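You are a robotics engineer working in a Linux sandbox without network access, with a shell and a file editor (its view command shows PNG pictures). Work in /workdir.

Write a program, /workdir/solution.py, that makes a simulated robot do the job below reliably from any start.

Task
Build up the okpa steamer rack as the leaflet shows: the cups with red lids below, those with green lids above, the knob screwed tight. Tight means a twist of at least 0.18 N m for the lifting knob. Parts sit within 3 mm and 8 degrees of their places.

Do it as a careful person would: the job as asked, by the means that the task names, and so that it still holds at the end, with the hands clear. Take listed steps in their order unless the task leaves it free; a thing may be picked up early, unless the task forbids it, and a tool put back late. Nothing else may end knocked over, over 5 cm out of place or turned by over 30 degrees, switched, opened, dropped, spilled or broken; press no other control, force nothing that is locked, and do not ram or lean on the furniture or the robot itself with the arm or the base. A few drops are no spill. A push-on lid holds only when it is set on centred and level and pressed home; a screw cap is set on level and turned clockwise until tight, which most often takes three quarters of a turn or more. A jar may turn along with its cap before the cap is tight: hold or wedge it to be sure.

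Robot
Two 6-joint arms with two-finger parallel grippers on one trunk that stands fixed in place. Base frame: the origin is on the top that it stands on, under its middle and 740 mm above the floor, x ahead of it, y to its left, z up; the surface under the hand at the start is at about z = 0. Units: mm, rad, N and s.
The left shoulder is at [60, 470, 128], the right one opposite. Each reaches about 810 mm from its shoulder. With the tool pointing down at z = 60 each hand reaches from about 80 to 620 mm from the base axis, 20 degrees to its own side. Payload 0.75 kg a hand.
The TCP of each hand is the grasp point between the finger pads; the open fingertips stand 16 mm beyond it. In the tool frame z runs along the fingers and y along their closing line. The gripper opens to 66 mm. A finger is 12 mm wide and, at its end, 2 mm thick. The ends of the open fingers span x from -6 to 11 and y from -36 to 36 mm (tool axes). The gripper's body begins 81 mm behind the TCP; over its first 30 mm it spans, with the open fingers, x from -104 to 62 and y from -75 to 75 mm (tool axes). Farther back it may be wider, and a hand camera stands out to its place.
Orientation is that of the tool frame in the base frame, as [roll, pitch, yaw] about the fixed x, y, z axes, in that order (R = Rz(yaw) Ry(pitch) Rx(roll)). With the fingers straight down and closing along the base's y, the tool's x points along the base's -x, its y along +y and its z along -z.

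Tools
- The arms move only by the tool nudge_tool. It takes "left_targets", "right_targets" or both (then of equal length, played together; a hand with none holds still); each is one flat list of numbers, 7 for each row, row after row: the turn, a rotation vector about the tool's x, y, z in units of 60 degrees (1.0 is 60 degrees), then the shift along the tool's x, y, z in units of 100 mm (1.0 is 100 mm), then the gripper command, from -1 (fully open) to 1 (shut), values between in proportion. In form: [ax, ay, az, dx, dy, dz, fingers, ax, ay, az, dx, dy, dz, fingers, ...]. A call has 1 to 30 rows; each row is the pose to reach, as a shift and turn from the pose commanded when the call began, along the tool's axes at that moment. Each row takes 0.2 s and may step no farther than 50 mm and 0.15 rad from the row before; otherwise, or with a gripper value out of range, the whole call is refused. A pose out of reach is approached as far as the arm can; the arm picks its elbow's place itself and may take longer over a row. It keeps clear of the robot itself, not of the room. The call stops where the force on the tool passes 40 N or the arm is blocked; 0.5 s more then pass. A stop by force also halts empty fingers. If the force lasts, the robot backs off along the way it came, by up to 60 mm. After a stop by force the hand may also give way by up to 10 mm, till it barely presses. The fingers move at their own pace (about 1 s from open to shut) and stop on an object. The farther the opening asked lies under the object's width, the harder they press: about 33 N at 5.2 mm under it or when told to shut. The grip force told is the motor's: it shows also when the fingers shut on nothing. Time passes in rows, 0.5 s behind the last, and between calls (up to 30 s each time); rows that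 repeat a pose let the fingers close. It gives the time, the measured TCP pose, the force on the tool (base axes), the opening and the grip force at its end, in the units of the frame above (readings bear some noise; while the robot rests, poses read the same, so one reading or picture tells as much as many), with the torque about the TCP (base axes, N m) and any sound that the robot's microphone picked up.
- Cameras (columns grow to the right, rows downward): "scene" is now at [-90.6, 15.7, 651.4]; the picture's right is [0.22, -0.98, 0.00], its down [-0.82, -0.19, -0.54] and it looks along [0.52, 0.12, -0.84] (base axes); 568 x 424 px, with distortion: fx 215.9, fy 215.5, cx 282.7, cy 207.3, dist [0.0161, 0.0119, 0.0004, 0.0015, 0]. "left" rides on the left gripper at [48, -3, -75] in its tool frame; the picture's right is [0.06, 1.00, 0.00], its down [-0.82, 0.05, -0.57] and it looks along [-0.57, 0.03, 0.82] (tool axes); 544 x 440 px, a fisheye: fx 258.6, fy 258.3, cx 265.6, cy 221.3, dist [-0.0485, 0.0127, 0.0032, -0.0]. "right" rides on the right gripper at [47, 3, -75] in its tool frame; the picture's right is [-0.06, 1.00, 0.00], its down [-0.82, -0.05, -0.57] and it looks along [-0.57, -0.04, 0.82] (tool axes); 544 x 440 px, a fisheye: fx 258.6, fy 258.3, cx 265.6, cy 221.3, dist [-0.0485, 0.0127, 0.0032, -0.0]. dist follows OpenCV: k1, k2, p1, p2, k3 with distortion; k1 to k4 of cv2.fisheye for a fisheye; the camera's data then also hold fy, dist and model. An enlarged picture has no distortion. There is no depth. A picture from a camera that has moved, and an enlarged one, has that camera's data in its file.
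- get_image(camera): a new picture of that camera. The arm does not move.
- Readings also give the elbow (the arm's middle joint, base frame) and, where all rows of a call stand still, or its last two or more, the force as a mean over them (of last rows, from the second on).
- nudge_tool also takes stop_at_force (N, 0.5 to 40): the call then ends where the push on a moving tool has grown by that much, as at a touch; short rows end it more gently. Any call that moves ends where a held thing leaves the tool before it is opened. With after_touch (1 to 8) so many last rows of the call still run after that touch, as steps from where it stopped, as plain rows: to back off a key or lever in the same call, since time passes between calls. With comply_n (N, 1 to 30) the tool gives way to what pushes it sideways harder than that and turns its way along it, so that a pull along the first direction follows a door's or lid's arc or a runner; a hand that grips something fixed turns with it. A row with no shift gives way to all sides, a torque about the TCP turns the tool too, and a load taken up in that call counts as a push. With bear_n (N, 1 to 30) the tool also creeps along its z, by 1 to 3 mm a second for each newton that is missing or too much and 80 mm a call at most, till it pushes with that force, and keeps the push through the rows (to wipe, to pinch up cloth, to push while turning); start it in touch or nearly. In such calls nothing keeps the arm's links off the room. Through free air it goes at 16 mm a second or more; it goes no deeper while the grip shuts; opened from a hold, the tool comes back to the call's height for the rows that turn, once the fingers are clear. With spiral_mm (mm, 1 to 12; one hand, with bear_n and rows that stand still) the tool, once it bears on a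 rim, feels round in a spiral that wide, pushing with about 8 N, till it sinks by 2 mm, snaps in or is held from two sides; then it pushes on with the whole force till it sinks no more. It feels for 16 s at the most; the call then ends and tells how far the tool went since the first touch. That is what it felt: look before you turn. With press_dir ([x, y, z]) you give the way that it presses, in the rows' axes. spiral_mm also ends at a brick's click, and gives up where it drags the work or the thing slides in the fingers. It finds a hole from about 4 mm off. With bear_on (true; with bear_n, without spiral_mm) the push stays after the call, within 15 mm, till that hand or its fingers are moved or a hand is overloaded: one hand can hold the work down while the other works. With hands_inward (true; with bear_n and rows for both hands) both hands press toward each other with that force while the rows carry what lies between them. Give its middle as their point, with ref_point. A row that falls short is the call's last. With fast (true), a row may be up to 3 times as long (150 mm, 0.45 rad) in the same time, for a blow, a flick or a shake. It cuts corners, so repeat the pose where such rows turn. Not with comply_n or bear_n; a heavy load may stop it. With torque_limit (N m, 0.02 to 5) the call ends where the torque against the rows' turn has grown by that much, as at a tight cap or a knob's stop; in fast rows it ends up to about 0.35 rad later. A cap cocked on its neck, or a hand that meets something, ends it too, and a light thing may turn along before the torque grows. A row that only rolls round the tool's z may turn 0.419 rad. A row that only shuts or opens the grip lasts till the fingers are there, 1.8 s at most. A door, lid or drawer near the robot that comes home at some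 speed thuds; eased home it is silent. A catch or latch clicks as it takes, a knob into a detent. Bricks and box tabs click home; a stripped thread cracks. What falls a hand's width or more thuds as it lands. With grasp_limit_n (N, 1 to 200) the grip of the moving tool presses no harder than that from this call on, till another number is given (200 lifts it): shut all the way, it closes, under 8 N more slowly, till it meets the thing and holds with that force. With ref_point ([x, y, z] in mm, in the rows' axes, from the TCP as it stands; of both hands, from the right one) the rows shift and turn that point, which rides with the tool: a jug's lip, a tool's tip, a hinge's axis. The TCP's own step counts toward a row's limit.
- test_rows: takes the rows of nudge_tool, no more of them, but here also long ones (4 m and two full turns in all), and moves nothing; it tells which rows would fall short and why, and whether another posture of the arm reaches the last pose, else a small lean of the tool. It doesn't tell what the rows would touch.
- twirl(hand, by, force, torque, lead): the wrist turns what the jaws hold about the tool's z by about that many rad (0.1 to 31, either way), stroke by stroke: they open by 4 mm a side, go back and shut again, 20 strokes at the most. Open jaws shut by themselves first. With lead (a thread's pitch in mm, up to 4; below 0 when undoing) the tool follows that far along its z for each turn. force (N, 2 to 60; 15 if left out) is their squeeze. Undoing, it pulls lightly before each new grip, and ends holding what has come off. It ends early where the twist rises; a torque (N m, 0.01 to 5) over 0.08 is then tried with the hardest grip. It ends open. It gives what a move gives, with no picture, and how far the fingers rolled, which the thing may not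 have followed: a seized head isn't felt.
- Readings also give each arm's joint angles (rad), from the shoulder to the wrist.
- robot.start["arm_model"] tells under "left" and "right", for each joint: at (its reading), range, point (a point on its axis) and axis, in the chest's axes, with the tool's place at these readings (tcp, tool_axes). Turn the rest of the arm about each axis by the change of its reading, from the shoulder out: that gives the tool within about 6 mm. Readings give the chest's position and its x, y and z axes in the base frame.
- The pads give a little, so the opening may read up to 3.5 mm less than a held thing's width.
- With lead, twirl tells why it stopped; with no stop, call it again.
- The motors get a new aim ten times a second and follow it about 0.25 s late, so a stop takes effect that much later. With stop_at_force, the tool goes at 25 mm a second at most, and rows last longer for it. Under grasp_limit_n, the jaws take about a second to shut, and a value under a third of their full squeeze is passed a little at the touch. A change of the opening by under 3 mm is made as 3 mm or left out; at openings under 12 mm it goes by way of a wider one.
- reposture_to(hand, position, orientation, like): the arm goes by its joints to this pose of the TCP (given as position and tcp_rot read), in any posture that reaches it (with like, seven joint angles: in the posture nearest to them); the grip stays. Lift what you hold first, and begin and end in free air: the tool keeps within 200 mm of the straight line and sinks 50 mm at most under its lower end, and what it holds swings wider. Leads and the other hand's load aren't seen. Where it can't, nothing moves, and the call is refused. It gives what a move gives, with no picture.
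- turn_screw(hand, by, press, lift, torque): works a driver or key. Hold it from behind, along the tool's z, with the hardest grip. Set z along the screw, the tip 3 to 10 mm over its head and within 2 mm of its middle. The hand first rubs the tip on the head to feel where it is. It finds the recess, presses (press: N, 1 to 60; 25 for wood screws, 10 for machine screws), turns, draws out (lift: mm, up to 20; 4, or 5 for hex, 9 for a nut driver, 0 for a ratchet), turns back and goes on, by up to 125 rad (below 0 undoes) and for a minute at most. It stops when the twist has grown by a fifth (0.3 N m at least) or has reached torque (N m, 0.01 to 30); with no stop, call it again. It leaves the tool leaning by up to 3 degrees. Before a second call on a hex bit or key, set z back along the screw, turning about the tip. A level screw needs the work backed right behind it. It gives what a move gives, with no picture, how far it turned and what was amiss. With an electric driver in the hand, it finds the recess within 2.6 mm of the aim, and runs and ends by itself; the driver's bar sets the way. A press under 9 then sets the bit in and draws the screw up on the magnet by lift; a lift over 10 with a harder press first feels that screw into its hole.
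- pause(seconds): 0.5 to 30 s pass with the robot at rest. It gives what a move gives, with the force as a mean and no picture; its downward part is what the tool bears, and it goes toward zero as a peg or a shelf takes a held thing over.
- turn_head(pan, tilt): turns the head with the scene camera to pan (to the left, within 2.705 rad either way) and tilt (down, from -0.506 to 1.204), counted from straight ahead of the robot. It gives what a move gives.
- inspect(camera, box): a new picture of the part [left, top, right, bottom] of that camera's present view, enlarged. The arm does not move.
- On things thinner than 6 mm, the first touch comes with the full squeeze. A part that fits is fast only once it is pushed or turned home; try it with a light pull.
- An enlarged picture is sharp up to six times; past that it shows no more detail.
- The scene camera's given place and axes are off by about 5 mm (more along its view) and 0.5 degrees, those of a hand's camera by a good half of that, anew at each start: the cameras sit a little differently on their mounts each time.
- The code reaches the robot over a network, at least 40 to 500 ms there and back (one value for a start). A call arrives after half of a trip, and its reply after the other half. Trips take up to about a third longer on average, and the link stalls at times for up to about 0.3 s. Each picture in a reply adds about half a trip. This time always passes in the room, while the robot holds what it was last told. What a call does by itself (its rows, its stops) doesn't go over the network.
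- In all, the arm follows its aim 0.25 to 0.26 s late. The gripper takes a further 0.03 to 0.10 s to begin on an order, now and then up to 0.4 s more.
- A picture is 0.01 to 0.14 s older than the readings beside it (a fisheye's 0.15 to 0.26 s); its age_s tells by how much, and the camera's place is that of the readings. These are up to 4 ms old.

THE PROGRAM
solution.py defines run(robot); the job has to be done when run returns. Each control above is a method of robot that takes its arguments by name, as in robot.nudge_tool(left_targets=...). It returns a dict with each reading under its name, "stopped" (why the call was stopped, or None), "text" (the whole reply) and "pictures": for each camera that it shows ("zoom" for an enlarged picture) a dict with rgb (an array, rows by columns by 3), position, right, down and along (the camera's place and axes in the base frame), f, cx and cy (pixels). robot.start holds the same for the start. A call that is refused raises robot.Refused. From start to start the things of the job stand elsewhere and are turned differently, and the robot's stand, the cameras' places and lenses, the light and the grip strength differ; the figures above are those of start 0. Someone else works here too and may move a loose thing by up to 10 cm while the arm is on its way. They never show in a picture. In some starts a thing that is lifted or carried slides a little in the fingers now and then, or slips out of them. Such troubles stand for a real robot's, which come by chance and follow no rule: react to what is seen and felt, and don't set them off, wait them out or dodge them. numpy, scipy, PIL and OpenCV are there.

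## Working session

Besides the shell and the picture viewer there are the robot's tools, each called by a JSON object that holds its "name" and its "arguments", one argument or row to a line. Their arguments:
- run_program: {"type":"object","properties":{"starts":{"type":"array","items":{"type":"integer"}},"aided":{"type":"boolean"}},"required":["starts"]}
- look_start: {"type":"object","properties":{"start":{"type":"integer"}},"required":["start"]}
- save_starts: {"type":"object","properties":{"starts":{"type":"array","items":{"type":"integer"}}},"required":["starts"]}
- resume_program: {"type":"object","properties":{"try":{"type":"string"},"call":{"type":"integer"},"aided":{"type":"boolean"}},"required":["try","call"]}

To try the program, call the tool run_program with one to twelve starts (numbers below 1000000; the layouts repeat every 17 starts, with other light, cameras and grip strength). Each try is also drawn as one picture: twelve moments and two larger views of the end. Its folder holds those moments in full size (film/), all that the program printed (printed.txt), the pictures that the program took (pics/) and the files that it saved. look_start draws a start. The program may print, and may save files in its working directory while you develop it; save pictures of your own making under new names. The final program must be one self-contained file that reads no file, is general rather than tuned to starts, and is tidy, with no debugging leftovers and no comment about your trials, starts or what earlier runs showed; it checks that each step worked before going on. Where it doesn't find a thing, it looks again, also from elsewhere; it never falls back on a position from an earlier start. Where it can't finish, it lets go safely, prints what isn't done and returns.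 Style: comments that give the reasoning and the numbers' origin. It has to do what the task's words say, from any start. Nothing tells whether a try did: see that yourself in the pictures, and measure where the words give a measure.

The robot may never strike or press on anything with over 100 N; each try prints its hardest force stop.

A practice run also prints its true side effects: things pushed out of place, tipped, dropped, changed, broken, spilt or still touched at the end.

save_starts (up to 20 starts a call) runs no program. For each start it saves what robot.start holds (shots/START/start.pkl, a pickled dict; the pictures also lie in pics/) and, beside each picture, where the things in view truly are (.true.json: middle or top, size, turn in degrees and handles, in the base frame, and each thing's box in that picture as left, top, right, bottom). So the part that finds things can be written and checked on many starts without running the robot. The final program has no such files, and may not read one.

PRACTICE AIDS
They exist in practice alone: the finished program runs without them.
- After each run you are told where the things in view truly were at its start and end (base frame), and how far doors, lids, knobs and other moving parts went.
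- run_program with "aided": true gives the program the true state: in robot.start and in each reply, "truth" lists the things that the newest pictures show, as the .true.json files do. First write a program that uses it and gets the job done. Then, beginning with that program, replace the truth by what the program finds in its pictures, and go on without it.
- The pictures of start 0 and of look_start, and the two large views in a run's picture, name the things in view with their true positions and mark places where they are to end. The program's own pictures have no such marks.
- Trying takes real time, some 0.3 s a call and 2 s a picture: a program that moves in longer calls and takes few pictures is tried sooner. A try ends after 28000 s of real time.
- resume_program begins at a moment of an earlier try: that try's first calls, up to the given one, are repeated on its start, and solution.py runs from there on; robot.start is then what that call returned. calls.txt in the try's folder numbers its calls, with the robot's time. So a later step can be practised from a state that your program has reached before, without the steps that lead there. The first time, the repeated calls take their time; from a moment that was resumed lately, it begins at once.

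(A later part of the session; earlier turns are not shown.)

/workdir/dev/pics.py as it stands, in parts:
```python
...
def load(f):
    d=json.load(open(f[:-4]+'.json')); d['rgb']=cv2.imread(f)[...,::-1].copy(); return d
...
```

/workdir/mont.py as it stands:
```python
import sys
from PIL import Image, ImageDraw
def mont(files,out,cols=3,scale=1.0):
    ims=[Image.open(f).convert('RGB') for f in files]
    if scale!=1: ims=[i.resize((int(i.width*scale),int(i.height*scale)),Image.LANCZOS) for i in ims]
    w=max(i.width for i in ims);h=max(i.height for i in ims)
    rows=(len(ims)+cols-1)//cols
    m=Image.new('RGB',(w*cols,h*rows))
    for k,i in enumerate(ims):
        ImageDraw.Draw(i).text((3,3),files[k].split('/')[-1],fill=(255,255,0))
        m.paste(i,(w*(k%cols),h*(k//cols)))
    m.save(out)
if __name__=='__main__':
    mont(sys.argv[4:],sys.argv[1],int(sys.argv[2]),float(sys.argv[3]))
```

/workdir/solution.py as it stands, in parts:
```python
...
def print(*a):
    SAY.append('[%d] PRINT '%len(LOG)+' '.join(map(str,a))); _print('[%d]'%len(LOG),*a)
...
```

{"name": "run_program", "arguments": {
  "starts": [156,157,158,159,160,161,162,163,164,165,166,167]
}}

```text
start 156: the program ran to its end; ended at 1173 s after 615 calls; force stops 0; side effects: none; picture: runs/042_start156/film.png
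truly, at the start (base frame, mm): steamer stand middle [311.0, 136.0, 80.0], turned 25.0 degrees; steamer tier middle [418.0, 490.0, 24.0], turned -90.0 degrees; red okpa cup middle [211.0, 587.0, 35.0], turned 1.0 degrees; red okpa cup middle [259.0, -102.0, 35.0], turned -155.0 degrees; red okpa cup middle [101.0, 317.0, 26.0], turned -3.0 degrees; red okpa cup middle [489.0, 88.0, 26.0], turned 173.0 degrees; steamer tier middle [443.0, -281.0, 24.0], turned 174.0 degrees; green okpa cup middle [132.0, -242.0, 26.0], turned 129.0 degrees; green okpa cup middle [213.0, 450.0, 35.0], turned 58.0 degrees; green okpa cup middle [103.0, -23.0, 26.0], turned 113.0 degrees; green okpa cup middle [373.0, 270.0, 25.0], turned -179.0 degrees; spacer sleeve middle [426.0, 279.0, 13.0], turned 0.0 degrees; lifting knob middle [393.0, -60.0, 23.0], turned 149.0 degrees; right cup board middle [360.0, -150.0, 5.0], turned -90.0 degrees; steamer leaflet middle [639.0, 170.0, 133.0], turned -89.0 degrees; left cup board middle [360.0, 450.0, 5.0], turned -90.0 degrees
truly, at the end (base frame, mm): steamer stand middle [311.0, 135.0, 80.0], turned 25.0 degrees; steamer tier middle [311.0, 135.0, 60.0], turned -154.0 degrees; red okpa cup middle [255.0, 155.0, 44.0], turned -109.0 degrees; red okpa cup middle [366.0, 117.0, 44.0], turned 150.0 degrees; red okpa cup middle [292.0, 80.0, 44.0], turned -168.0 degrees; steamer tier middle [311.0, 135.0, 130.0], turned -65.0 degrees; green okpa cup middle [368.0, 116.0, 114.0], turned 30.0 degrees; green okpa cup middle [331.0, 192.0, 114.0], turned 12.0 degrees; green okpa cup middle [292.0, 79.0, 114.0], turned 138.0 degrees; green okpa cup middle [255.0, 155.0, 114.0], turned 145.0 degrees; lifting knob middle [311.0, 135.0, 159.0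], turned 171.0 degrees; left cup board middle [360.0, 450.0, 5.0], turned -90.0 degrees; yellow t-shirt middle [300.0, 744.0, 35.0], its own corners (two of the hem, then the upper outer ends) [[295.0, 663.0, 2.0], [277.0, 739.0, 1.0], [398.0, 760.0, 1.0], [227.0, 683.0, 3.0]], the middle of its top edge [353.0, 836.0, 2.0], 17% lying open; right cup board middle [360.0, -150.0, 5.0], turned -90.0 degrees
[615] The rack is built and its knob is tight.
[615] real 3173 cpu 187

start 157: the program ran to its end; ended at 805 s after 629 calls; force stops 0; side effects: none; picture: runs/042_start157/film.png
truly, at the start (base frame, mm): steamer stand middle [330.0, 50.0, 80.0], turned -90.0 degrees; steamer tier middle [418.0, 390.0, 24.0], turned -90.0 degrees; red okpa cup middle [32.0, 301.0, 26.0], turned -176.0 degrees; red okpa cup middle [270.0, -268.0, 35.0], turned 149.0 degrees; red okpa cup middle [130.0, 233.0, 26.0], turned 121.0 degrees; red okpa cup middle [483.0, 55.0, 26.0], turned -9.0 degrees; steamer tier middle [479.0, -290.0, 24.0], turned -5.0 degrees; green okpa cup middle [238.0, -353.0, 35.0], turned 90.0 degrees; green okpa cup middle [265.0, 377.0, 35.0], turned 63.0 degrees; green okpa cup middle [152.0, -110.0, 25.0], turned -99.0 degrees; green okpa cup middle [330.0, 189.0, 30.0], turned 33.0 degrees; spacer sleeve middle [489.0, 143.0, 20.0], turned -111.0 degrees; lifting knob middle [507.0, -134.0, 23.0], turned 110.0 degrees; right cup board middle [360.0, -250.0, 5.0], turned -90.0 degrees; steamer leaflet middle [640.0, 50.0, 133.0], turned -90.0 degrees; left cup board middle [360.0, 350.0, 5.0], turned -90.0 degrees
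truly, at the end (base frame, mm): steamer stand middle [331.0, 49.0, 80.0], turned -90.0 degrees; steamer tier middle [331.0, 48.0, 60.0], turned 180.0 degrees; red okpa cup middle [373.0, 89.0, 44.0], turned -34.0 degrees; red okpa cup middle [372.0, 6.0, 44.0], turned 78.0 degrees; red okpa cup middle [290.0, 89.0, 44.0], turned 157.0 degrees; red okpa cup middle [289.0, 7.0, 44.0], turned -6.0 degrees; steamer tier middle [331.0, 48.0, 130.0], turned 89.0 degrees; green okpa cup middle [290.0, 7.0, 114.0], turned 64.0 degrees; green okpa cup middle [290.0, 91.0, 114.0], turned 21.0 degrees; green okpa cup middle [373.0, 7.0, 114.0], turned 170.0 degrees; green okpa cup middle [373.0, 90.0, 114.0], turned 34.0 degrees; lifting knob middle [331.0, 49.0, 159.0], turned 122.0 degrees; left cup board middle [360.0, 350.0, 5.0], turned -90.0 degrees; yellow t-shirt middle [300.0, 644.0, 35.0], its own corners (two of the hem, then the upper outer ends) [[295.0, 563.0, 2.0], [277.0, 639.0, 1.0], [398.0, 660.0, 1.0], [227.0, 583.0, 3.0]], the middle of its top edge [353.0, 736.0, 2.0], 17% lying open; right cup board middle [360.0, -250.0, 5.0], turned -90.0 degrees
[162] Looking again: the red cup is no longer where it was.
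[233] Looking again: the left arm stopped short: stopped in row 7 (left hand): the held thing left the tool; the commanded pose is now the measured one.
[629] The rack is built and its knob is tight.
[629] real 2394 cpu 159

start 158: the program ran to its end; ended at 909 s after 607 calls; force stops 1, the hardest at 40 N; side effects: none; picture: runs/042_start158/film.png
truly, at the start (base frame, mm): steamer stand middle [323.0, 23.0, 80.0], turned -105.0 degrees; steamer tier middle [434.0, 389.0, 24.0], turned 167.0 degrees; red okpa cup middle [259.0, 260.0, 35.0], turned 30.0 degrees; red okpa cup middle [238.0, -265.0, 35.0], turned 130.0 degrees; red okpa cup middle [256.0, 375.0, 35.0], turned 171.0 degrees; red okpa cup middle [493.0, -44.0, 26.0], turned -97.0 degrees; steamer tier middle [467.0, -346.0, 24.0], turned -25.0 degrees; green okpa cup middle [211.0, -366.0, 35.0], turned 149.0 degrees; green okpa cup middle [103.0, 263.0, 26.0], turned 91.0 degrees; green okpa cup middle [238.0, -177.0, 35.0], turned 170.0 degrees; green okpa cup middle [359.0, 167.0, 25.0], turned 3.0 degrees; spacer sleeve middle [491.0, 50.0, 20.0], turned 0.0 degrees; lifting knob middle [461.0, -153.0, 23.0], turned -94.0 degrees; left cup board middle [360.0, 350.0, 5.0], turned -90.0 degrees; yellow t-shirt middle [300.0, 644.0, 35.0], its own corners (two of the hem, then the upper outer ends) [[295.0, 563.0, 2.0], [277.0, 639.0, 1.0], [398.0, 661.0, 1.0], [227.0, 583.0, 3.0]], the middle of its top edge [352.0, 736.0, 2.0], 17% lying open; right cup board middle [360.0, -250.0, 5.0], turned -90.0 degrees
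truly, at the end (base frame, mm): steamer stand middle [322.0, 23.0, 80.0], turned -107.0 degrees; steamer tier middle [322.0, 23.0, 60.0], turned 73.0 degrees; red okpa cup middle [293.0, 75.0, 44.0], turned 17.0 degrees; red okpa cup middle [270.0, -4.0, 44.0], turned -176.0 degrees; red okpa cup middle [374.0, 51.0, 44.0], turned 180.0 degrees; red okpa cup middle [350.0, -28.0, 44.0], turned -54.0 degrees; steamer tier middle [322.0, 23.0, 130.0], turned 74.0 degrees; green okpa cup middle [351.0, -28.0, 114.0], turned 124.0 degrees; green okpa cup middle [293.0, 76.0, 114.0], turned 109.0 degrees; green okpa cup middle [272.0, -6.0, 114.0], turned -175.0 degrees; green okpa cup middle [374.0, 53.0, 114.0], turned -6.0 degrees; lifting knob middle [322.0, 23.0, 159.0], turned -95.0 degrees; yellow t-shirt middle [300.0, 644.0, 35.0], its own corners (two of the hem, then the upper outer ends) [[295.0, 563.0, 2.0], [277.0, 639.0, 1.0], [398.0, 661.0, 1.0], [227.0, 583.0, 3.0]], the middle of its top edge [352.0, 736.0, 2.0], 17% lying open; left cup board middle [360.0, 350.0, 5.0], turned -90.0 degrees; right cup board middle [360.0, -250.0, 5.0], turned -90.0 degrees
[334] Looking again: the right arm stopped short: stopped in row 1 (right hand): the force on the tool passed its limit at 40 N (the readings are from after the stop); the commanded pose is now the measured one.
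[607] The rack is built and its knob is tight.
[607] real 2658 cpu 171

start 159: the program ran to its end; ended at 845 s after 641 calls; force stops 0; side effects: none; picture: runs/042_start159/film.png
truly, at the start (base frame, mm): steamer stand middle [268.0, 22.0, 80.0], turned 4.0 degrees; steamer tier middle [462.0, 390.0, 24.0], turned 92.0 degrees; red okpa cup middle [249.0, 438.0, 35.0], turned -176.0 degrees; red okpa cup middle [238.0, -265.0, 35.0], turned 130.0 degrees; red okpa cup middle [205.0, 220.0, 35.0], turned -25.0 degrees; red okpa cup middle [352.0, -146.0, 35.0], turned 21.0 degrees; steamer tier middle [469.0, -350.0, 24.0], turned 126.0 degrees; green okpa cup middle [238.0, -353.0, 35.0], turned 90.0 degrees; green okpa cup middle [85.0, 284.0, 26.0], turned 80.0 degrees; green okpa cup middle [92.0, -111.0, 26.0], turned -44.0 degrees; green okpa cup middle [322.0, 240.0, 35.0], turned -146.0 degrees; spacer sleeve middle [469.0, 148.0, 20.0], turned -48.0 degrees; lifting knob middle [481.0, -14.0, 14.0], turned 110.0 degrees; right cup board middle [360.0, -250.0, 5.0], turned -90.0 degrees; steamer leaflet middle [643.0, 51.0, 133.0], turned -89.0 degrees; left cup board middle [350.0, 345.0, 5.0], turned -86.0 degrees
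truly, at the end (base frame, mm): steamer stand middle [270.0, 23.0, 80.0], turned 4.0 degrees; steamer tier middle [270.0, 23.0, 60.0], turned 4.0 degrees; red okpa cup middle [231.0, -21.0, 44.0], turned -166.0 degrees; red okpa cup middle [225.0, 62.0, 44.0], turned -64.0 degrees; red okpa cup middle [314.0, -15.0, 44.0], turned 30.0 degrees; steamer tier middle [270.0, 23.0, 130.0], turned -179.0 degrees; green okpa cup middle [312.0, -17.0, 114.0], turned 60.0 degrees; green okpa cup middle [310.0, 66.0, 114.0], turned 126.0 degrees; green okpa cup middle [229.0, -19.0, 114.0], turned -79.0 degrees; green okpa cup middle [227.0, 65.0, 114.0], turned -170.0 degrees; lifting knob middle [270.0, 23.0, 159.0], turned 100.0 degrees; yellow t-shirt middle [300.0, 644.0, 35.0], its own corners (two of the hem, then the upper outer ends) [[295.0, 563.0, 2.0], [277.0, 639.0, 1.0], [398.0, 660.0, 1.0], [227.0, 583.0, 3.0]], the middle of its top edge [353.0, 736.0, 2.0], 17% lying open; left cup board middle [350.0, 345.0, 5.0], turned -86.0 degrees; right cup board middle [360.0, -250.0, 5.0], turned -90.0 degrees
[144] Looking again: the red cup is no longer where it was.
[478] Looking again: the right arm stopped short: stopped in row 7 (right hand): the held thing left the tool; the commanded pose is now the measured one.
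[641] The rack is built and its knob is tight.
[641] real 2558 cpu 181

start 160: the program ran to its end; ended at 876 s after 568 calls; force stops 0; side effects: none; picture: runs/042_start160/film.png
truly, at the start (base frame, mm): steamer stand middle [346.0, -25.0, 80.0], turned 157.0 degrees; steamer tier middle [454.0, 297.0, 24.0], turned 2.0 degrees; red okpa cup middle [23.0, 119.0, 26.0], turned 49.0 degrees; red okpa cup middle [260.0, -372.0, 35.0], turned 11.0 degrees; red okpa cup middle [235.0, 216.0, 35.0], turned -68.0 degrees; red okpa cup middle [323.0, -168.0, 25.0], turned 171.0 degrees; steamer tier middle [496.0, -401.0, 24.0], turned -101.0 degrees; green okpa cup middle [267.0, -460.0, 35.0], turned 58.0 degrees; green okpa cup middle [79.0, 288.0, 26.0], turned 94.0 degrees; green okpa cup middle [136.0, -237.0, 26.0], turned 48.0 degrees; green okpa cup middle [324.0, 147.0, 35.0], turned -150.0 degrees; spacer sleeve middle [498.0, 72.0, 20.0], turned -76.0 degrees; lifting knob middle [409.0, -225.0, 23.0], turned -126.0 degrees; yellow t-shirt middle [300.0, 544.0, 35.0], its own corners (two of the hem, then the upper outer ends) [[295.0, 463.0, 2.0], [277.0, 539.0, 1.0], [398.0, 560.0, 1.0], [227.0, 483.0, 3.0]], the middle of its top edge [353.0, 636.0, 2.0], 17% lying open; left cup board middle [360.0, 250.0, 5.0], turned -90.0 degrees; right cup board middle [360.0, -350.0, 5.0], turned -90.0 degrees
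truly, at the end (base frame, mm): steamer stand middle [346.0, -24.0, 80.0], turned 157.0 degrees; steamer tier middle [346.0, -24.0, 60.0], turned -24.0 degrees; red okpa cup middle [401.0, -2.0, 44.0], turned 124.0 degrees; red okpa cup middle [291.0, -47.0, 44.0], turned 75.0 degrees; red okpa cup middle [325.0, 31.0, 44.0], turned -62.0 degrees; red okpa cup middle [367.0, -79.0, 44.0], turned 160.0 degrees; steamer tier middle [346.0, -25.0, 130.0], turned -23.0 degrees; green okpa cup middle [369.0, -79.0, 114.0], turned 44.0 degrees; green okpa cup middle [402.0, -3.0, 114.0], turned -172.0 degrees; green okpa cup middle [292.0, -46.0, 114.0], turned 96.0 degrees; green okpa cup middle [324.0, 30.0, 114.0], turned -166.0 degrees; lifting knob middle [346.0, -24.0, 159.0], turned -122.0 degrees; yellow t-shirt middle [300.0, 544.0, 35.0], its own corners (two of the hem, then the upper outer ends) [[295.0, 463.0, 2.0], [277.0, 539.0, 1.0], [398.0, 560.0, 1.0], [227.0, 483.0, 3.0]], the middle of its top edge [353.0, 636.0, 2.0], 17% lying open; right cup board middle [360.0, -350.0, 5.0], turned -90.0 degrees; left cup board middle [360.0, 250.0, 5.0], turned -90.0 degrees
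[568] The rack is built and its knob is tight.
[568] real 2427 cpu 154

start 161: the program ran to its end; ended at 792 s after 616 calls; force stops 0; side effects: none; picture: runs/042_start161/film.png
truly, at the start (base frame, mm): steamer stand middle [333.0, 128.0, 80.0], turned 104.0 degrees; steamer tier middle [499.0, 429.0, 24.0], turned 7.0 degrees; red okpa cup middle [241.0, 535.0, 35.0], turned -50.0 degrees; red okpa cup middle [238.0, -215.0, 35.0], turned 130.0 degrees; red okpa cup middle [91.0, 258.0, 26.0], turned 162.0 degrees; red okpa cup middle [479.0, -117.0, 35.0], turned 55.0 degrees; steamer tier middle [412.0, -316.0, 24.0], turned -4.0 degrees; green okpa cup middle [238.0, -303.0, 35.0], turned 90.0 degrees; green okpa cup middle [225.0, 431.0, 35.0], turned 162.0 degrees; green okpa cup middle [163.0, -71.0, 25.0], turned 95.0 degrees; green okpa cup middle [495.0, 53.0, 26.0], turned -85.0 degrees; spacer sleeve middle [484.0, 188.0, 20.0], turned -42.0 degrees; lifting knob middle [477.0, -20.0, 14.0], turned 160.0 degrees; right cup board middle [360.0, -200.0, 5.0], turned -90.0 degrees; steamer leaflet middle [640.0, 100.0, 133.0], turned -90.0 degrees; left cup board middle [336.0, 405.0, 5.0], turned -91.0 degrees
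truly, at the end (base frame, mm): steamer stand middle [335.0, 130.0, 80.0], turned 104.0 degrees; steamer tier middle [335.0, 130.0, 60.0], turned -77.0 degrees; red okpa cup middle [385.0, 100.0, 44.0], turned 41.0 degrees; red okpa cup middle [284.0, 162.0, 44.0], turned 163.0 degrees; red okpa cup middle [305.0, 80.0, 44.0], turned 92.0 degrees; steamer tier middle [335.0, 130.0, 130.0], turned 104.0 degrees; green okpa cup middle [305.0, 81.0, 114.0], turned 167.0 degrees; green okpa cup middle [366.0, 182.0, 114.0], turned 134.0 degrees; green okpa cup middle [385.0, 100.0, 114.0], turned 41.0 degrees; green okpa cup middle [286.0, 161.0, 114.0], turned -147.0 degrees; lifting knob middle [335.0, 130.0, 159.0], turned 127.0 degrees; left cup board middle [336.0, 405.0, 5.0], turned -91.0 degrees; yellow t-shirt middle [300.0, 694.0, 35.0], its own corners (two of the hem, then the upper outer ends) [[295.0, 613.0, 2.0], [277.0, 689.0, 1.0], [398.0, 710.0, 1.0], [227.0, 633.0, 3.0]], the middle of its top edge [353.0, 786.0, 2.0], 17% lying open; right cup board middle [360.0, -200.0, 5.0], turned -90.0 degrees
[616] The rack is built and its knob is tight.
[616] real 2507 cpu 151

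start 162: the program ran to its end; ended at 878 s after 689 calls; force stops 0; side effects: none; picture: runs/042_start162/film.png
truly, at the start (base frame, mm): steamer stand middle [269.0, 69.0, 80.0], turned 27.0 degrees; steamer tier middle [504.0, 416.0, 24.0], turned 2.0 degrees; red okpa cup middle [273.0, 478.0, 35.0], turned 149.0 degrees; red okpa cup middle [231.0, -259.0, 35.0], turned 129.0 degrees; red okpa cup middle [170.0, 246.0, 26.0], turned 46.0 degrees; red okpa cup middle [348.0, -65.0, 25.0], turned 179.0 degrees; steamer tier middle [419.0, -391.0, 24.0], turned 95.0 degrees; green okpa cup middle [230.0, -347.0, 35.0], turned 89.0 degrees; green okpa cup middle [81.0, 299.0, 26.0], turned -96.0 degrees; green okpa cup middle [233.0, -135.0, 35.0], turned 164.0 degrees; green okpa cup middle [329.0, 248.0, 35.0], turned -149.0 degrees; spacer sleeve middle [466.0, -19.0, 20.0], turned 60.0 degrees; lifting knob middle [498.0, -116.0, 23.0], turned 149.0 degrees; steamer leaflet middle [641.0, 76.0, 133.0], turned -91.0 degrees; right cup board middle [353.0, -245.0, 5.0], turned -91.0 degrees; left cup board middle [363.0, 352.0, 5.0], turned -89.0 degrees
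truly, at the end (base frame, mm): steamer stand middle [269.0, 70.0, 80.0], turned 27.0 degrees; steamer tier middle [270.0, 70.0, 130.0], turned -63.0 degrees; red okpa cup middle [325.0, 52.0, 44.0], turned 95.0 degrees; red okpa cup middle [251.0, 15.0, 44.0], turned -178.0 degrees; red okpa cup middle [213.0, 89.0, 44.0], turned 125.0 degrees; steamer tier middle [270.0, 70.0, 60.0], turned -153.0 degrees; green okpa cup middle [251.0, 15.0, 114.0], turned 88.0 degrees; green okpa cup middle [213.0, 89.0, 114.0], turned -73.0 degrees; green okpa cup middle [325.0, 51.0, 114.0], turned 61.0 degrees; green okpa cup middle [287.0, 126.0, 114.0], turned -161.0 degrees; lifting knob middle [269.0, 70.0, 159.0], turned 173.0 degrees; left cup board middle [363.0, 352.0, 5.0], turned -89.0 degrees; yellow t-shirt middle [300.0, 644.0, 35.0], its own corners (two of the hem, then the upper outer ends) [[295.0, 563.0, 2.0], [277.0, 639.0, 1.0], [398.0, 661.0, 1.0], [227.0, 583.0, 3.0]], the middle of its top edge [352.0, 736.0, 2.0], 17% lying open; right cup board middle [353.0, -245.0, 5.0], turned -91.0 degrees
[450] Looking again: the right arm stopped short: stopped in row 8 (right hand): the held thing left the tool; the commanded pose is now the measured one.
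[522] Looking again: the green cup did not stay where it was set down.
[689] The rack is built and its knob is tight.
[689] real 2700 cpu 201

start 163: the program ran to its end; ended at 970 s after 606 calls; force stops 0; side effects: none; picture: runs/042_start163/film.png
truly, at the start (base frame, mm): steamer stand middle [274.0, -39.0, 80.0], turned 4.0 degrees; steamer tier middle [444.0, 298.0, 24.0], turned -180.0 degrees; red okpa cup middle [276.0, 244.0, 35.0], turned -113.0 degrees; red okpa cup middle [240.0, -367.0, 35.0], turned -142.0 degrees; red okpa cup middle [33.0, 331.0, 26.0], turned 79.0 degrees; red okpa cup middle [356.0, -228.0, 35.0], turned 2.0 degrees; steamer tier middle [445.0, -404.0, 24.0], turned -12.0 degrees; green okpa cup middle [252.0, -459.0, 35.0], turned -115.0 degrees; green okpa cup middle [75.0, 167.0, 26.0], turned 152.0 degrees; green okpa cup middle [211.0, -223.0, 35.0], turned -95.0 degrees; green okpa cup middle [365.0, 134.0, 35.0], turned -30.0 degrees; spacer sleeve middle [489.0, 77.0, 20.0], turned 175.0 degrees; lifting knob middle [489.0, 4.0, 14.0], turned -97.0 degrees; yellow t-shirt middle [300.0, 544.0, 35.0], its own corners (two of the hem, then the upper outer ends) [[295.0, 463.0, 2.0], [277.0, 539.0, 1.0], [398.0, 560.0, 1.0], [227.0, 483.0, 3.0]], the middle of its top edge [353.0, 636.0, 2.0], 17% lying open; right cup board middle [347.0, -340.0, 5.0], turned -90.0 degrees; left cup board middle [365.0, 256.0, 5.0], turned -89.0 degrees
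truly, at the end (base frame, mm): steamer stand middle [274.0, -40.0, 80.0], turned 4.0 degrees; steamer tier middle [274.0, -40.0, 130.0], turned 94.0 degrees; red okpa cup middle [229.0, -2.0, 44.0], turned -144.0 degrees; red okpa cup middle [318.0, -80.0, 44.0], turned -161.0 degrees; red okpa cup middle [235.0, -85.0, 44.0], turned 34.0 degrees; steamer tier middle [274.0, -40.0, 60.0], turned 93.0 degrees; green okpa cup middle [319.0, -80.0, 114.0], turned -22.0 degrees; green okpa cup middle [311.0, 4.0, 114.0], turned -133.0 degrees; green okpa cup middle [236.0, -85.0, 114.0], turned -87.0 degrees; green okpa cup middle [230.0, -1.0, 114.0], turned -61.0 degrees; lifting knob middle [274.0, -40.0, 159.0], turned -133.0 degrees; yellow t-shirt middle [300.0, 544.0, 35.0], its own corners (two of the hem, then the upper outer ends) [[295.0, 463.0, 2.0], [277.0, 539.0, 1.0], [398.0, 560.0, 1.0], [227.0, 483.0, 3.0]], the middle of its top edge [353.0, 636.0, 2.0], 17% lying open; right cup board middle [347.0, -340.0, 5.0], turned -90.0 degrees; left cup board middle [365.0, 256.0, 5.0], turned -89.0 degrees
[272] Looking again: the left arm stopped short: stopped in row 6 (left hand): the held thing left the tool; the commanded pose is now the measured one.
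[606] The rack is built and its knob is tight.
[606] real 2804 cpu 144

start 164: the program ran to its end; ended at 887 s after 555 calls; force stops 0; side effects: none; picture: runs/042_start164/film.png
truly, at the start (base frame, mm): steamer stand middle [290.0, 144.0, 80.0], turned -64.0 degrees; steamer tier middle [418.0, 490.0, 24.0], turned -90.0 degrees; red okpa cup middle [260.0, 553.0, 35.0], turned -15.0 degrees; red okpa cup middle [238.0, -165.0, 35.0], turned 130.0 degrees; red okpa cup middle [207.0, 445.0, 35.0], turned 96.0 degrees; red okpa cup middle [336.0, -55.0, 35.0], turned -119.0 degrees; steamer tier middle [425.0, -267.0, 24.0], turned 103.0 degrees; green okpa cup middle [107.0, -245.0, 26.0], turned 24.0 degrees; green okpa cup middle [135.0, 338.0, 26.0], turned 176.0 degrees; green okpa cup middle [112.0, -34.0, 26.0], turned -1.0 degrees; green okpa cup middle [412.0, 333.0, 35.0], turned 83.0 degrees; spacer sleeve middle [484.0, 73.0, 20.0], turned 156.0 degrees; lifting knob middle [506.0, -28.0, 23.0], turned -68.0 degrees; right cup board middle [360.0, -150.0, 5.0], turned -90.0 degrees; steamer leaflet middle [649.0, 124.0, 133.0], turned -90.0 degrees; left cup board middle [360.0, 450.0, 5.0], turned -90.0 degrees
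truly, at the end (base frame, mm): steamer stand middle [292.0, 144.0, 80.0], turned -64.0 degrees; steamer tier middle [292.0, 144.0, 60.0], turned -155.0 degrees; red okpa cup middle [236.0, 165.0, 44.0], turned -91.0 degrees; red okpa cup middle [348.0, 124.0, 44.0], turned 92.0 degrees; red okpa cup middle [271.0, 89.0, 44.0], turned -73.0 degrees; steamer tier middle [292.0, 144.0, 130.0], turned -155.0 degrees; green okpa cup middle [347.0, 124.0, 114.0], turned -38.0 degrees; green okpa cup middle [273.0, 89.0, 114.0], turned 174.0 degrees; green okpa cup middle [237.0, 164.0, 114.0], turned 17.0 degrees; green okpa cup middle [312.0, 199.0, 114.0], turned 58.0 degrees; lifting knob middle [292.0, 144.0, 159.0], turned -51.0 degrees; left cup board middle [360.0, 450.0, 5.0], turned -90.0 degrees; yellow t-shirt middle [300.0, 744.0, 35.0], its own corners (two of the hem, then the upper outer ends) [[295.0, 663.0, 2.0], [277.0, 739.0, 1.0], [398.0, 761.0, 1.0], [227.0, 683.0, 3.0]], the middle of its top edge [352.0, 836.0, 2.0], 17% lying open; right cup board middle [360.0, -150.0, 5.0], turned -90.0 degrees
[555] The rack is built and its knob is tight.
[555] real 2569 cpu 141

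start 165: the program ran to its end; ended at 2388 s after 1531 calls; force stops 0; side effects: none; picture: runs/042_start165/film.png
truly, at the start (base frame, mm): steamer stand middle [271.0, 97.0, 80.0], turned 176.0 degrees; steamer tier middle [396.0, 396.0, 24.0], turned 93.0 degrees; red okpa cup middle [204.0, 465.0, 35.0], turned 103.0 degrees; red okpa cup middle [20.0, -296.0, 26.0], turned 34.0 degrees; red okpa cup middle [66.0, 237.0, 26.0], turned 124.0 degrees; red okpa cup middle [444.0, -90.0, 25.0], turned -176.0 degrees; steamer tier middle [485.0, -333.0, 24.0], turned 95.0 degrees; green okpa cup middle [261.0, -362.0, 35.0], turned 149.0 degrees; green okpa cup middle [238.0, 379.0, 35.0], turned 130.0 degrees; green okpa cup middle [258.0, -261.0, 35.0], turned -175.0 degrees; green okpa cup middle [482.0, -22.0, 26.0], turned -22.0 degrees; spacer sleeve middle [325.0, 266.0, 29.0], turned 6.0 degrees; lifting knob middle [499.0, 116.0, 14.0], turned 27.0 degrees; right cup board middle [355.0, -281.0, 5.0], turned -91.0 degrees; steamer leaflet middle [647.0, 47.0, 133.0], turned -89.0 degrees; left cup board middle [360.0, 365.0, 5.0], turned -90.0 degrees
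truly, at the end (base frame, mm): steamer stand middle [273.0, 96.0, 80.0], turned 175.0 degrees; steamer tier middle [273.0, 96.0, 60.0], turned 85.0 degrees; red okpa cup middle [228.0, 58.0, 44.0], turned -112.0 degrees; red okpa cup middle [236.0, 142.0, 44.0], turned 139.0 degrees; red okpa cup middle [310.0, 51.0, 44.0], turned -161.0 degrees; steamer tier middle [273.0, 96.0, 130.0], turned 175.0 degrees; green okpa cup middle [311.0, 52.0, 114.0], turned 139.0 degrees; green okpa cup middle [223.0, 146.0, 137.0], turned -66.0 degrees; green okpa cup middle [318.0, 134.0, 114.0], turned -133.0 degrees; green okpa cup middle [228.0, 57.0, 114.0], turned -2.0 degrees; lifting knob middle [273.0, 96.0, 159.0], turned -30.0 degrees; left cup board middle [360.0, 365.0, 5.0], turned -90.0 degrees; yellow t-shirt middle [300.0, 644.0, 35.0], its own corners (two of the hem, then the upper outer ends) [[295.0, 563.0, 2.0], [277.0, 639.0, 1.0], [398.0, 661.0, 1.0], [227.0, 583.0, 3.0]], the middle of its top edge [352.0, 736.0, 2.0], 17% lying open; right cup board middle [355.0, -281.0, 5.0], turned -91.0 degrees
[604] Looking again: a cup has left its place.
[720] Looking again: no green cup is to be seen.
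[839] Looking again: no green cup is to be seen.
[955] Looking again: no green cup is to be seen.
[1065] Looking again: no grip takes the green cup anywhere.
[1179] Looking again: no grip takes the green cup anywhere.
[1291] Looking again: no green cup is to be seen.
[1411] Looking again: the green cup is no longer where it was.
[1531] Looking again: no grip takes the green cup anywhere.
[1531] Not done: green cup.
[1531] real 5592 cpu 863

start 166: the program ran to its end; ended at 1275 s after 644 calls; force stops 0; side effects: none; picture: runs/042_start166/film.png
truly, at the start (base frame, mm): steamer stand middle [328.0, 171.0, 80.0], turned 166.0 degrees; steamer tier middle [418.0, 490.0, 24.0], turned -90.0 degrees; red okpa cup middle [152.0, 603.0, 25.0], turned 16.0 degrees; red okpa cup middle [238.0, -165.0, 35.0], turned 130.0 degrees; red okpa cup middle [275.0, 341.0, 35.0], turned -50.0 degrees; red okpa cup middle [334.0, 45.0, 25.0], turned -165.0 degrees; steamer tier middle [443.0, -248.0, 24.0], turned -59.0 degrees; green okpa cup middle [151.0, -267.0, 26.0], turned -146.0 degrees; green okpa cup middle [144.0, 312.0, 26.0], turned -174.0 degrees; green okpa cup middle [154.0, -16.0, 25.0], turned -117.0 degrees; green okpa cup middle [380.0, 328.0, 35.0], turned 93.0 degrees; spacer sleeve middle [490.0, 205.0, 20.0], turned -113.0 degrees; lifting knob middle [464.0, -53.0, 23.0], turned -39.0 degrees; right cup board middle [360.0, -150.0, 5.0], turned -90.0 degrees; steamer leaflet middle [640.0, 245.0, 133.0], turned -89.0 degrees; left cup board middle [360.0, 450.0, 5.0], turned -90.0 degrees
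truly, at the end (base frame, mm): steamer stand middle [331.0, 170.0, 80.0], turned 165.0 degrees; steamer tier middle [331.0, 170.0, 60.0], turned -105.0 degrees; red okpa cup middle [361.0, 120.0, 44.0], turned -129.0 degrees; red okpa cup middle [279.0, 141.0, 44.0], turned -154.0 degrees; red okpa cup middle [302.0, 221.0, 44.0], turned -75.0 degrees; steamer tier middle [331.0, 170.0, 130.0], turned 76.0 degrees; green okpa cup middle [360.0, 120.0, 114.0], turned 85.0 degrees; green okpa cup middle [281.0, 141.0, 114.0], turned -169.0 degrees; green okpa cup middle [382.0, 200.0, 114.0], turned -63.0 degrees; green okpa cup middle [300.0, 222.0, 114.0], turned 82.0 degrees; lifting knob middle [331.0, 170.0, 159.0], turned -52.0 degrees; left cup board middle [360.0, 450.0, 5.0], turned -90.0 degrees; yellow t-shirt middle [300.0, 744.0, 35.0], its own corners (two of the hem, then the upper outer ends) [[295.0, 663.0, 2.0], [277.0, 739.0, 1.0], [398.0, 760.0, 1.0], [227.0, 683.0, 3.0]], the middle of its top edge [353.0, 836.0, 2.0], 17% lying open; right cup board middle [360.0, -150.0, 5.0], turned -90.0 degrees; steamer leaflet middle [640.0, 245.0, 133.0], turned -89.0 degrees
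[644] The rack is built and its knob is tight.
[644] real 3211 cpu 235

start 167: the program ran to its end; ended at 1004 s after 633 calls; force stops 0; side effects: none; picture: runs/042_start167/film.png
truly, at the start (base frame, mm): steamer stand middle [278.0, -51.0, 80.0], turned 86.0 degrees; steamer tier middle [479.0, 303.0, 24.0], turned -93.0 degrees; red okpa cup middle [51.0, 294.0, 26.0], turned -108.0 degrees; red okpa cup middle [273.0, -316.0, 35.0], turned -118.0 degrees; red okpa cup middle [130.0, 148.0, 26.0], turned 23.0 degrees; red okpa cup middle [469.0, -228.0, 35.0], turned -173.0 degrees; steamer tier middle [494.0, -395.0, 24.0], turned 88.0 degrees; green okpa cup middle [233.0, -442.0, 35.0], turned 88.0 degrees; green okpa cup middle [274.0, 382.0, 35.0], turned -11.0 degrees; green okpa cup middle [126.0, -212.0, 26.0], turned -110.0 degrees; green okpa cup middle [366.0, 112.0, 35.0], turned 40.0 degrees; spacer sleeve middle [460.0, 75.0, 13.0], turned -2.0 degrees; lifting knob middle [466.0, -56.0, 14.0], turned 9.0 degrees; yellow t-shirt middle [300.0, 544.0, 35.0], its own corners (two of the hem, then the upper outer ends) [[295.0, 463.0, 2.0], [277.0, 539.0, 1.0], [398.0, 561.0, 1.0], [227.0, 483.0, 3.0]], the middle of its top edge [352.0, 636.0, 2.0], 17% lying open; left cup board middle [360.0, 250.0, 5.0], turned -90.0 degrees; right cup board middle [358.0, -343.0, 5.0], turned -92.0 degrees
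truly, at the end (base frame, mm): steamer stand middle [279.0, -52.0, 80.0], turned 86.0 degrees; steamer tier middle [279.0, -52.0, 60.0], turned 174.0 degrees; red okpa cup middle [325.0, -14.0, 44.0], turned -11.0 degrees; red okpa cup middle [233.0, -90.0, 44.0], turned -49.0 degrees; red okpa cup middle [242.0, -6.0, 44.0], turned 38.0 degrees; red okpa cup middle [317.0, -98.0, 44.0], turned -147.0 degrees; steamer tier middle [279.0, -52.0, 130.0], turned 175.0 degrees; green okpa cup middle [316.0, -98.0, 114.0], turned 144.0 degrees; green okpa cup middle [325.0, -15.0, 114.0], turned 13.0 degrees; green okpa cup middle [233.0, -90.0, 114.0], turned -103.0 degrees; green okpa cup middle [242.0, -7.0, 114.0], turned 28.0 degrees; lifting knob middle [279.0, -52.0, 159.0], turned -3.0 degrees; yellow t-shirt middle [300.0, 544.0, 35.0], its own corners (two of the hem, then the upper outer ends) [[295.0, 463.0, 2.0], [277.0, 539.0, 1.0], [398.0, 561.0, 1.0], [227.0, 483.0, 3.0]], the middle of its top edge [352.0, 636.0, 2.0], 17% lying open; right cup board middle [358.0, -343.0, 5.0], turned -92.0 degrees; left cup board middle [360.0, 250.0, 5.0], turned -90.0 degrees
[633] The rack is built and its knob is tight.
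[633] real 2765 cpu 193
```

```bash
cd /workdir && cp /tmp/sol_clean_040.py solution.py; cat > dev/calls.py <<'E'
import pickle,sys
L=pickle.load(open(sys.argv[1]+'/log.pkl','rb')); h=sys.argv[4] if len(sys.argv)>4 else None
for i in range(int(sys.argv[2])-1,int(sys.argv[3])):
    n,k,r=L[i]
    if n in('get_image','inspect'): continue
    s=h or ('right' if 'right_targets' in k or k.get('hand')=='right' else 'left')
    print(i+1,n[:5],s[0],{a[-7:]:(len(b)//7 if 'targets' in a else b) for a,b in k.items() if a not in('position','orientation','like','hand')}, r.get(s+'_position'), r.get(s+'_ft_force'), r.get(s+'_ft_torque'), r.get(s+'_grip_width'), r.get(s+'_grip_force'), [l[:70] for l in r['text'].split('\n') if not l.startswith(('left','right','chest','head','time'))])
E
awk -F'[][]' '$2>=545 && $2<=606' runs/042_start165/say.txt | cut -c1-190; python3 dev/calls.py runs/042_start165 556 604 | cut -c1-200; python3 - <<'E'
import pickle,glob
for d in sorted(glob.glob('/workdir/runs/0[34][268]_start*')):
    try: L=pickle.load(open(d+'/log.pkl','rb'))
    except Exception: continue
    h=[(i+1,l[7:]) for i,(n,k,r) in enumerate(L) for l in r['text'].split('\n') if l.startswith('heard')]
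    if h: print(d[-12:],len(L),h)
E
```

```text
[548] look l drift [ 0.8 -0.6  1. ] [ 0.   0.  -0.1] | stand 0.90 by [0.  0.2 0. ] [ 0.  0. -0.] hd -4.4 askew 0.3 true  | knob 0.89 by [ 0.3  0.1 -0.3] [-0.  -0.   0.1]
[548] ACCEPT? knob 0.89 [[ 0.2 -0.  -0.4] | tilt -0.06,0.05 hd -149.9]
[552] look l drift [ 0.7 -0.4  0.6] [ 0.   0.1 -0. ] | stand 0.89 by [ 0. -0. -0.] [-0.   0.1 -0. ] hd -4.4 askew 0.3 true  | knob 0.81 [[  0.3  -0.1 149.8] | tilt -0.02,0.01 hd -149.9]
[555] look l drift [ 0.5 -0.5  0. ] [0.1 0.1 0. ] | stand 0.90 by [0.  0.  0.1] [ 0. -0.  0.] hd -4.4 askew 0.3 true  | knob 0.93 [[  0.4  -0.4 149.2] | tilt -0.02,0.02 hd -149.9]
[557] trim 1 [0.4 1.2] [-0.   0.1  0.2] -> [-0.3  0.3] [-0.5  0.1  0.2]
[561] roll 4.6 went 4.58 {'torque_limit': 0.12} False [[266.1  92.3 167.7] | tilt 0.16,0.38 hd -11.0] 33.5 [-1.6, 1.4, 2.4] []
[565] roll 4.6 went 4.59 {'torque_limit': 0.12} False [[266.9  91.3 167.3] | tilt 0.35,0.16 hd -11.5] 33.8 [0.8, -0.1, -0.3] []
[569] roll 4.6 went 4.59 {'torque_limit': 0.12} False [[266.7  91.7 165.8] | tilt 0.24,0.36 hd -11.5] 35.0 [-0.2, -0.2, 0.1] []
[573] roll 4.6 went 4.59 {'torque_limit': 0.12} False [[265.4  91.9 164.4] | tilt 0.03,0.64 hd -11.7] 35.0 [-0.1, -0.6, 2.2] []
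[577] roll 4.6 went 4.59 {'torque_limit': 0.12} False [[265.4  92.3 164.4] | tilt 0.02,0.76 hd -11.5] 33.8 [-1.2, 1.8, 1.6] []
[581] roll 4.6 went 4.59 {'torque_limit': 0.12} False [[265.6  91.8 164.1] | tilt 0.02,0.76 hd -11.9] 34.5 [-1.0, -0.1, 1.6] []
[585] roll 4.6 went 4.59 {'torque_limit': 0.12} False [[265.7  91.8 164.7] | tilt 0.02,0.76 hd -11.8] 35.2 [-0.9, -1.8, 1.0] []
[589] roll 4.6 went 4.59 {'torque_limit': 0.12} False [[265.7  91.7 164.3] | tilt -0.00,0.81 hd -11.8] 34.0 [-0.4, -0.5, 1.6] []
[593] roll 4.6 went 1.46 {'torque_limit': 0.12} True [[266.1  92.5 163.7] | tilt -0.11,0.89 hd 167.8] 33.5 [-0.8, 2.8, -0.4] []
[595] look l drift [ 1.3 -0.9  0.5] [ 0.   0.1 -0. ] | stand 0.75 by [ 1.4 -0.2 -0.1] [ 0.1  0.  -0.4] hd -4.8 askew 0.1 true  | knob 0.86 [[  0.3   0.1 143.6] | tilt -0.01,0.02 hd -150.1]
[598] roll 0.7 went 0.35 {'torque_limit': 0.35} True [[265.7  92.4 163.5] | tilt -0.18,0.78 hd 148.2] 33.2 [0.1, 1.8, 0.0] []
[604] PRINT Looking again: a cup has left its place.
556 nudge l {'targets': 6} [270.2, 87.5, 172.2] [-4.6, 7.6, -3.3] [-0.14, -0.17, 0.0] 58.5 0.0 []
557 nudge l {'targets': 3} [271.1, 88.4, 171.8] [-2.0, 4.4, -0.8] [-0.18, -0.02, -0.01] 58.5 0.2 []
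558 nudge l {'targets': 1, 'limit_n': 200} [271.6, 88.5, 171.7] [-1.8, 4.1, -1.2] [-0.13, -0.03, 0.0] 47.5 0.0 []
559 nudge l {'targets': 6} [271.2, 88.4, 171.3] [-0.9, 2.4, -0.1] [-0.08, -0.09, -0.01] 47.5 0.1 []
560 nudge l {'targets': 1, 'limit_n': 15} [269.3, 88.0, 171.1] [-0.7, -0.6, 5.8] [0.17, 0.12, 0.01] 33.5 13.3 []
561 nudge l {'targets': 23, 'e_limit': 0.12} [270.1, 88.3, 170.2] [-1.6, 1.4, 2.4] [0.15, -0.03, 0.04] 33.5 13.4 []
562 nudge l {'targets': 1, 'limit_n': 200} [270.2, 88.3, 170.1] [-0.7, -1.7, 2.1] [0.2, 0.13, 0.02] 47.5 0.0 []
563 nudge l {'targets': 12} [271.2, 88.2, 170.0] [-0.3, 0.2, 1.1] [0.2, 0.04, 0.01] 47.5 0.0 []
564 nudge l {'targets': 1, 'limit_n': 15} [269.0, 87.3, 169.6] [-2.1, -0.5, 5.7] [0.06, 0.01, -0.04] 34.0 13.0 []
565 nudge l {'targets': 23, 'e_limit': 0.12} [271.6, 87.5, 169.3] [0.8, -0.1, -0.3] [0.09, 0.01, 0.07] 33.8 15.1 []
566 nudge l {'targets': 1, 'limit_n': 200} [271.6, 87.5, 169.2] [1.6, -1.3, 1.1] [0.14, 0.07, 0.03] 47.8 0.0 []
567 nudge l {'targets': 12} [271.0, 87.8, 168.9] [0.3, -0.6, 1.7] [0.11, 0.04, -0.01] 47.8 0.0 []
568 nudge l {'targets': 1, 'limit_n': 15} [269.8, 87.8, 168.5] [-0.4, -1.7, 2.6] [0.14, 0.07, 0.0] 35.0 14.1 []
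569 nudge l {'targets': 23, 'e_limit': 0.12} [270.8, 88.0, 168.0] [-0.2, -0.2, 0.1] [0.06, 0.09, 0.08] 35.0 13.7 []
570 nudge l {'targets': 1, 'limit_n': 200} [270.9, 88.1, 168.0] [0.4, -1.1, 1.1] [0.03, -0.01, 0.07] 48.0 0.1 []
571 nudge l {'targets': 12} [271.0, 88.2, 167.9] [-0.8, 2.6, -1.1] [-0.07, -0.09, -0.07] 48.0 0.2 []
572 nudge l {'targets': 1, 'limit_n': 15} [270.4, 88.3, 167.9] [-3.6, 4.0, 0.3] [-0.22, -0.26, 0.0] 35.0 13.5 []
573 nudge l {'targets': 23, 'e_limit': 0.12} [270.0, 88.1, 167.6] [-0.1, -0.6, 2.2] [0.0, -0.05, 0.05] 35.0 13.2 []
574 nudge l {'targets': 1, 'limit_n': 200} [270.2, 88.2, 167.8] [-2.1, 4.5, -1.7] [-0.22, -0.06, 0.01] 48.0 0.0 []
575 nudge l {'targets': 12} [270.8, 88.2, 167.8] [-2.3, 2.1, -0.7] [-0.09, -0.08, -0.01] 48.0 0.1 []
576 nudge l {'targets': 1, 'limit_n': 15} [270.4, 88.3, 167.8] [-1.0, 3.5, -0.8] [-0.16, -0.18, 0.0] 33.8 13.8 []
577 nudge l {'targets': 23, 'e_limit': 0.12} [270.0, 87.9, 167.2] [-1.2, 1.8, 1.6] [-0.02, -0.07, 0.02] 33.8 13.1 []
578 nudge l {'targets': 1, 'limit_n': 200} [270.1, 88.0, 167.3] [-2.5, 5.5, -3.5] [-0.18, -0.08, 0.0] 47.8 0.1 []
579 nudge l {'targets': 12} [270.7, 88.1, 167.5] [0.9, -1.6, 0.6] [0.15, 0.04, 0.02] 47.8 0.1 []
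580 nudge l {'targets': 1, 'limit_n': 15} [270.3, 88.1, 167.5] [-3.8, 4.4, 0.5] [-0.27, -0.29, 0.02] 35.0 13.4 []
581 nudge l {'targets': 23, 'e_limit': 0.12} [270.2, 87.8, 167.2] [-1.0, -0.1, 1.6] [0.23, 0.09, 0.04] 34.5 13.9 []
582 nudge l {'targets': 1, 'limit_n': 200} [270.3, 87.8, 167.3] [-2.1, 4.6, -3.5] [-0.22, -0.12, -0.02] 47.5 0.1 []
583 nudge l {'targets': 12} [271.1, 87.7, 167.6] [0.6, -2.7, 0.8] [0.2, 0.07, 0.03] 47.5 0.1 []
584 nudge l {'targets': 1, 'limit_n': 15} [270.3, 87.8, 167.6] [-3.9, 5.2, 0.7] [-0.28, -0.28, 0.0] 35.2 14.2 []
585 nudge l {'targets': 23, 'e_limit': 0.12} [270.4, 87.8, 167.2] [-0.9, -1.8, 1.0] [0.34, 0.02, 0.09] 35.2 14.4 []
586 nudge l {'targets': 1, 'limit_n': 200} [270.9, 87.9, 167.2] [0.0, -1.4, 1.9] [0.23, 0.07, 0.01] 48.2 0.0 []
587 nudge l {'targets': 12} [271.6, 87.8, 167.3] [1.9, -3.7, 2.3] [0.2, 0.03, -0.01] 48.2 0.1 []
588 nudge l {'targets': 1, 'limit_n': 15} [270.5, 88.0, 166.9] [2.1, -4.8, 7.5] [0.33, 0.28, 0.0] 34.0 14.0 []
589 nudge l {'targets': 23, 'e_limit': 0.12} [270.1, 88.1, 166.5] [-0.4, -0.5, 1.6] [0.2, 0.1, 0.07] 34.0 14.0 []
590 nudge l {'targets': 1, 'limit_n': 200} [270.7, 88.3, 166.5] [0.7, -0.9, 1.4] [0.21, 0.04, 0.05] 48.0 0.0 []
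591 nudge l {'targets': 12} [271.2, 87.9, 166.9] [1.4, -2.8, 2.4] [0.18, 0.03, -0.02] 48.0 0.0 []
592 nudge l {'targets': 1, 'limit_n': 15} [270.2, 87.8, 166.8] [0.3, -3.5, 6.6] [0.25, 0.32, 0.0] 34.2 13.2 []
593 nudge l {'targets': 23, 'e_limit': 0.12} [270.6, 88.2, 166.5] [-0.8, 2.8, -0.4] [-0.33, -0.01, -0.19] 33.5 14.0 ['stopped in row 8 (left hand): the torque grew by the amount asked; the']
596 repos l {} [270.6, 88.2, 166.5] [0.3, -0.8, -0.4] [-0.07, -0.03, -0.01] 33.5 14.0 []
597 nudge l {'targets': 1, 'limit_n': 200} [270.6, 88.2, 166.5] [4.6, -10.4, 6.3] [0.15, 0.05, 0.13] 33.2 29.1 []
598 nudge l {'targets': 24, 'e_limit': 0.35} [270.3, 88.4, 166.3] [0.1, 1.8, 0.0] [-0.2, -0.03, -0.06] 33.2 29.4 ['stopped in row 14 (left hand): the torque grew by the amount asked; th']
599 repos l {} [270.3, 88.4, 166.3] [1.3, -1.6, 0.1] [0.04, -0.04, -0.03] 33.2 28.8 []
600 nudge l {'targets': 1, 'limit_n': 200} [270.1, 88.3, 166.3] [1.1, -2.1, 0.1] [0.04, 0.0, -0.01] 48.2 0.1 []
601 nudge l {'targets': 2} [270.4, 88.7, 166.4] [0.1, 0.6, -0.5] [-0.08, 0.0, 0.01] 48.2 0.1 []
602 nudge l {'targets': 6} [270.1, 89.2, 215.9] [3.3, -7.7, 2.1] [0.16, 0.04, 0.03] 48.2 0.0 []
603 nudge l {'targets': 15} [333.5, 477.8, 261.4] [6.8, 0.1, 2.8] [-0.02, -0.11, -0.02] 48.2 0.0 []
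036_start122 612 [(601, 'thud')]
038_start146 952 [(565, 'thud'), (566, 'thud, thud')]
```

```bash
cd /workdir && R=runs/042_start165; ls $R | grep -E "look_(5[5-9]|[6-9]|1[0-9]{3})|plan" | tr '\n' ' '; python3 mont.py /tmp/m.png 2 0.85 $R/look_555.jpg $R/look_595.jpg $(ls $R/look_1[23]??.jpg | head -2); awk -F'[][]' '$2>=604' $R/say.txt | cut -c1-170 | head -40
```

```text
look_1410.jpg look_552.jpg look_555.jpg look_595.jpg plan_094.jpg plan_1065.jpg plan_1179.jpg plan_1291.jpg plan_1405.jpg plan_1531.jpg plan_720.jpg plan_839.jpg plan_955.jpg [604] PRINT Looking again: a cup has left its place.
[615] ACCEPT? green cup 0.26 [[0.6 0.  3.6] | tilt 0.53,0.42 hd 0.0]
[720] SEEN missing ['green cup'] sightings [7, 7] s(267,92,78)
[720] PRINT Looking again: no green cup is to be seen.
[839] SEEN missing ['green cup'] sightings [7, 7] s(267,92,78)
[839] PRINT Looking again: no green cup is to be seen.
[955] SEEN missing ['green cup'] sightings [7, 7] s(267,92,78)
[955] PRINT Looking again: no green cup is to be seen.
[1065] SEEN missing ['green cup'] sightings [7, 7] s(267,92,78)
[1065] PRINT Looking again: no grip takes the green cup anywhere.
[1179] SEEN missing ['green cup'] sightings [7, 7] s(267,92,78)
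[1179] PRINT Looking again: no grip takes the green cup anywhere.
[1291] SEEN missing ['green cup'] sightings [7, 7] s(267,92,78)
[1291] PRINT Looking again: no green cup is to be seen.
[1405] SEEN missing ['green cup'] sightings [7, 7] s(267,92,78)
[1405] TAKE green cup left cost 2.5 at [[236.6 122.5 139.2] | tilt -47.04,28.74 hd 148.6] lean 15 t 2078 real 5131 cpu 764
[1410] look l drift [-0.9 -3.8  0.1] [-0.3  0.1 -0.1] | green cup 0.45 by [ 2.1  1.7 -3.1] [1.5 1.  2.7]
[1411] PRINT Looking again: the green cup is no longer where it was.
[1531] SEEN missing ['green cup'] sightings [7, 7] s(267,92,78)
[1531] PRINT Looking again: no grip takes the green cup anywhere.
[1531] PRINT Not done: green cup.
[1531] PRINT real 5592 cpu 863ls: cannot access 'runs/042_start165/look_1[23]??.jpg': No such file or directory
```

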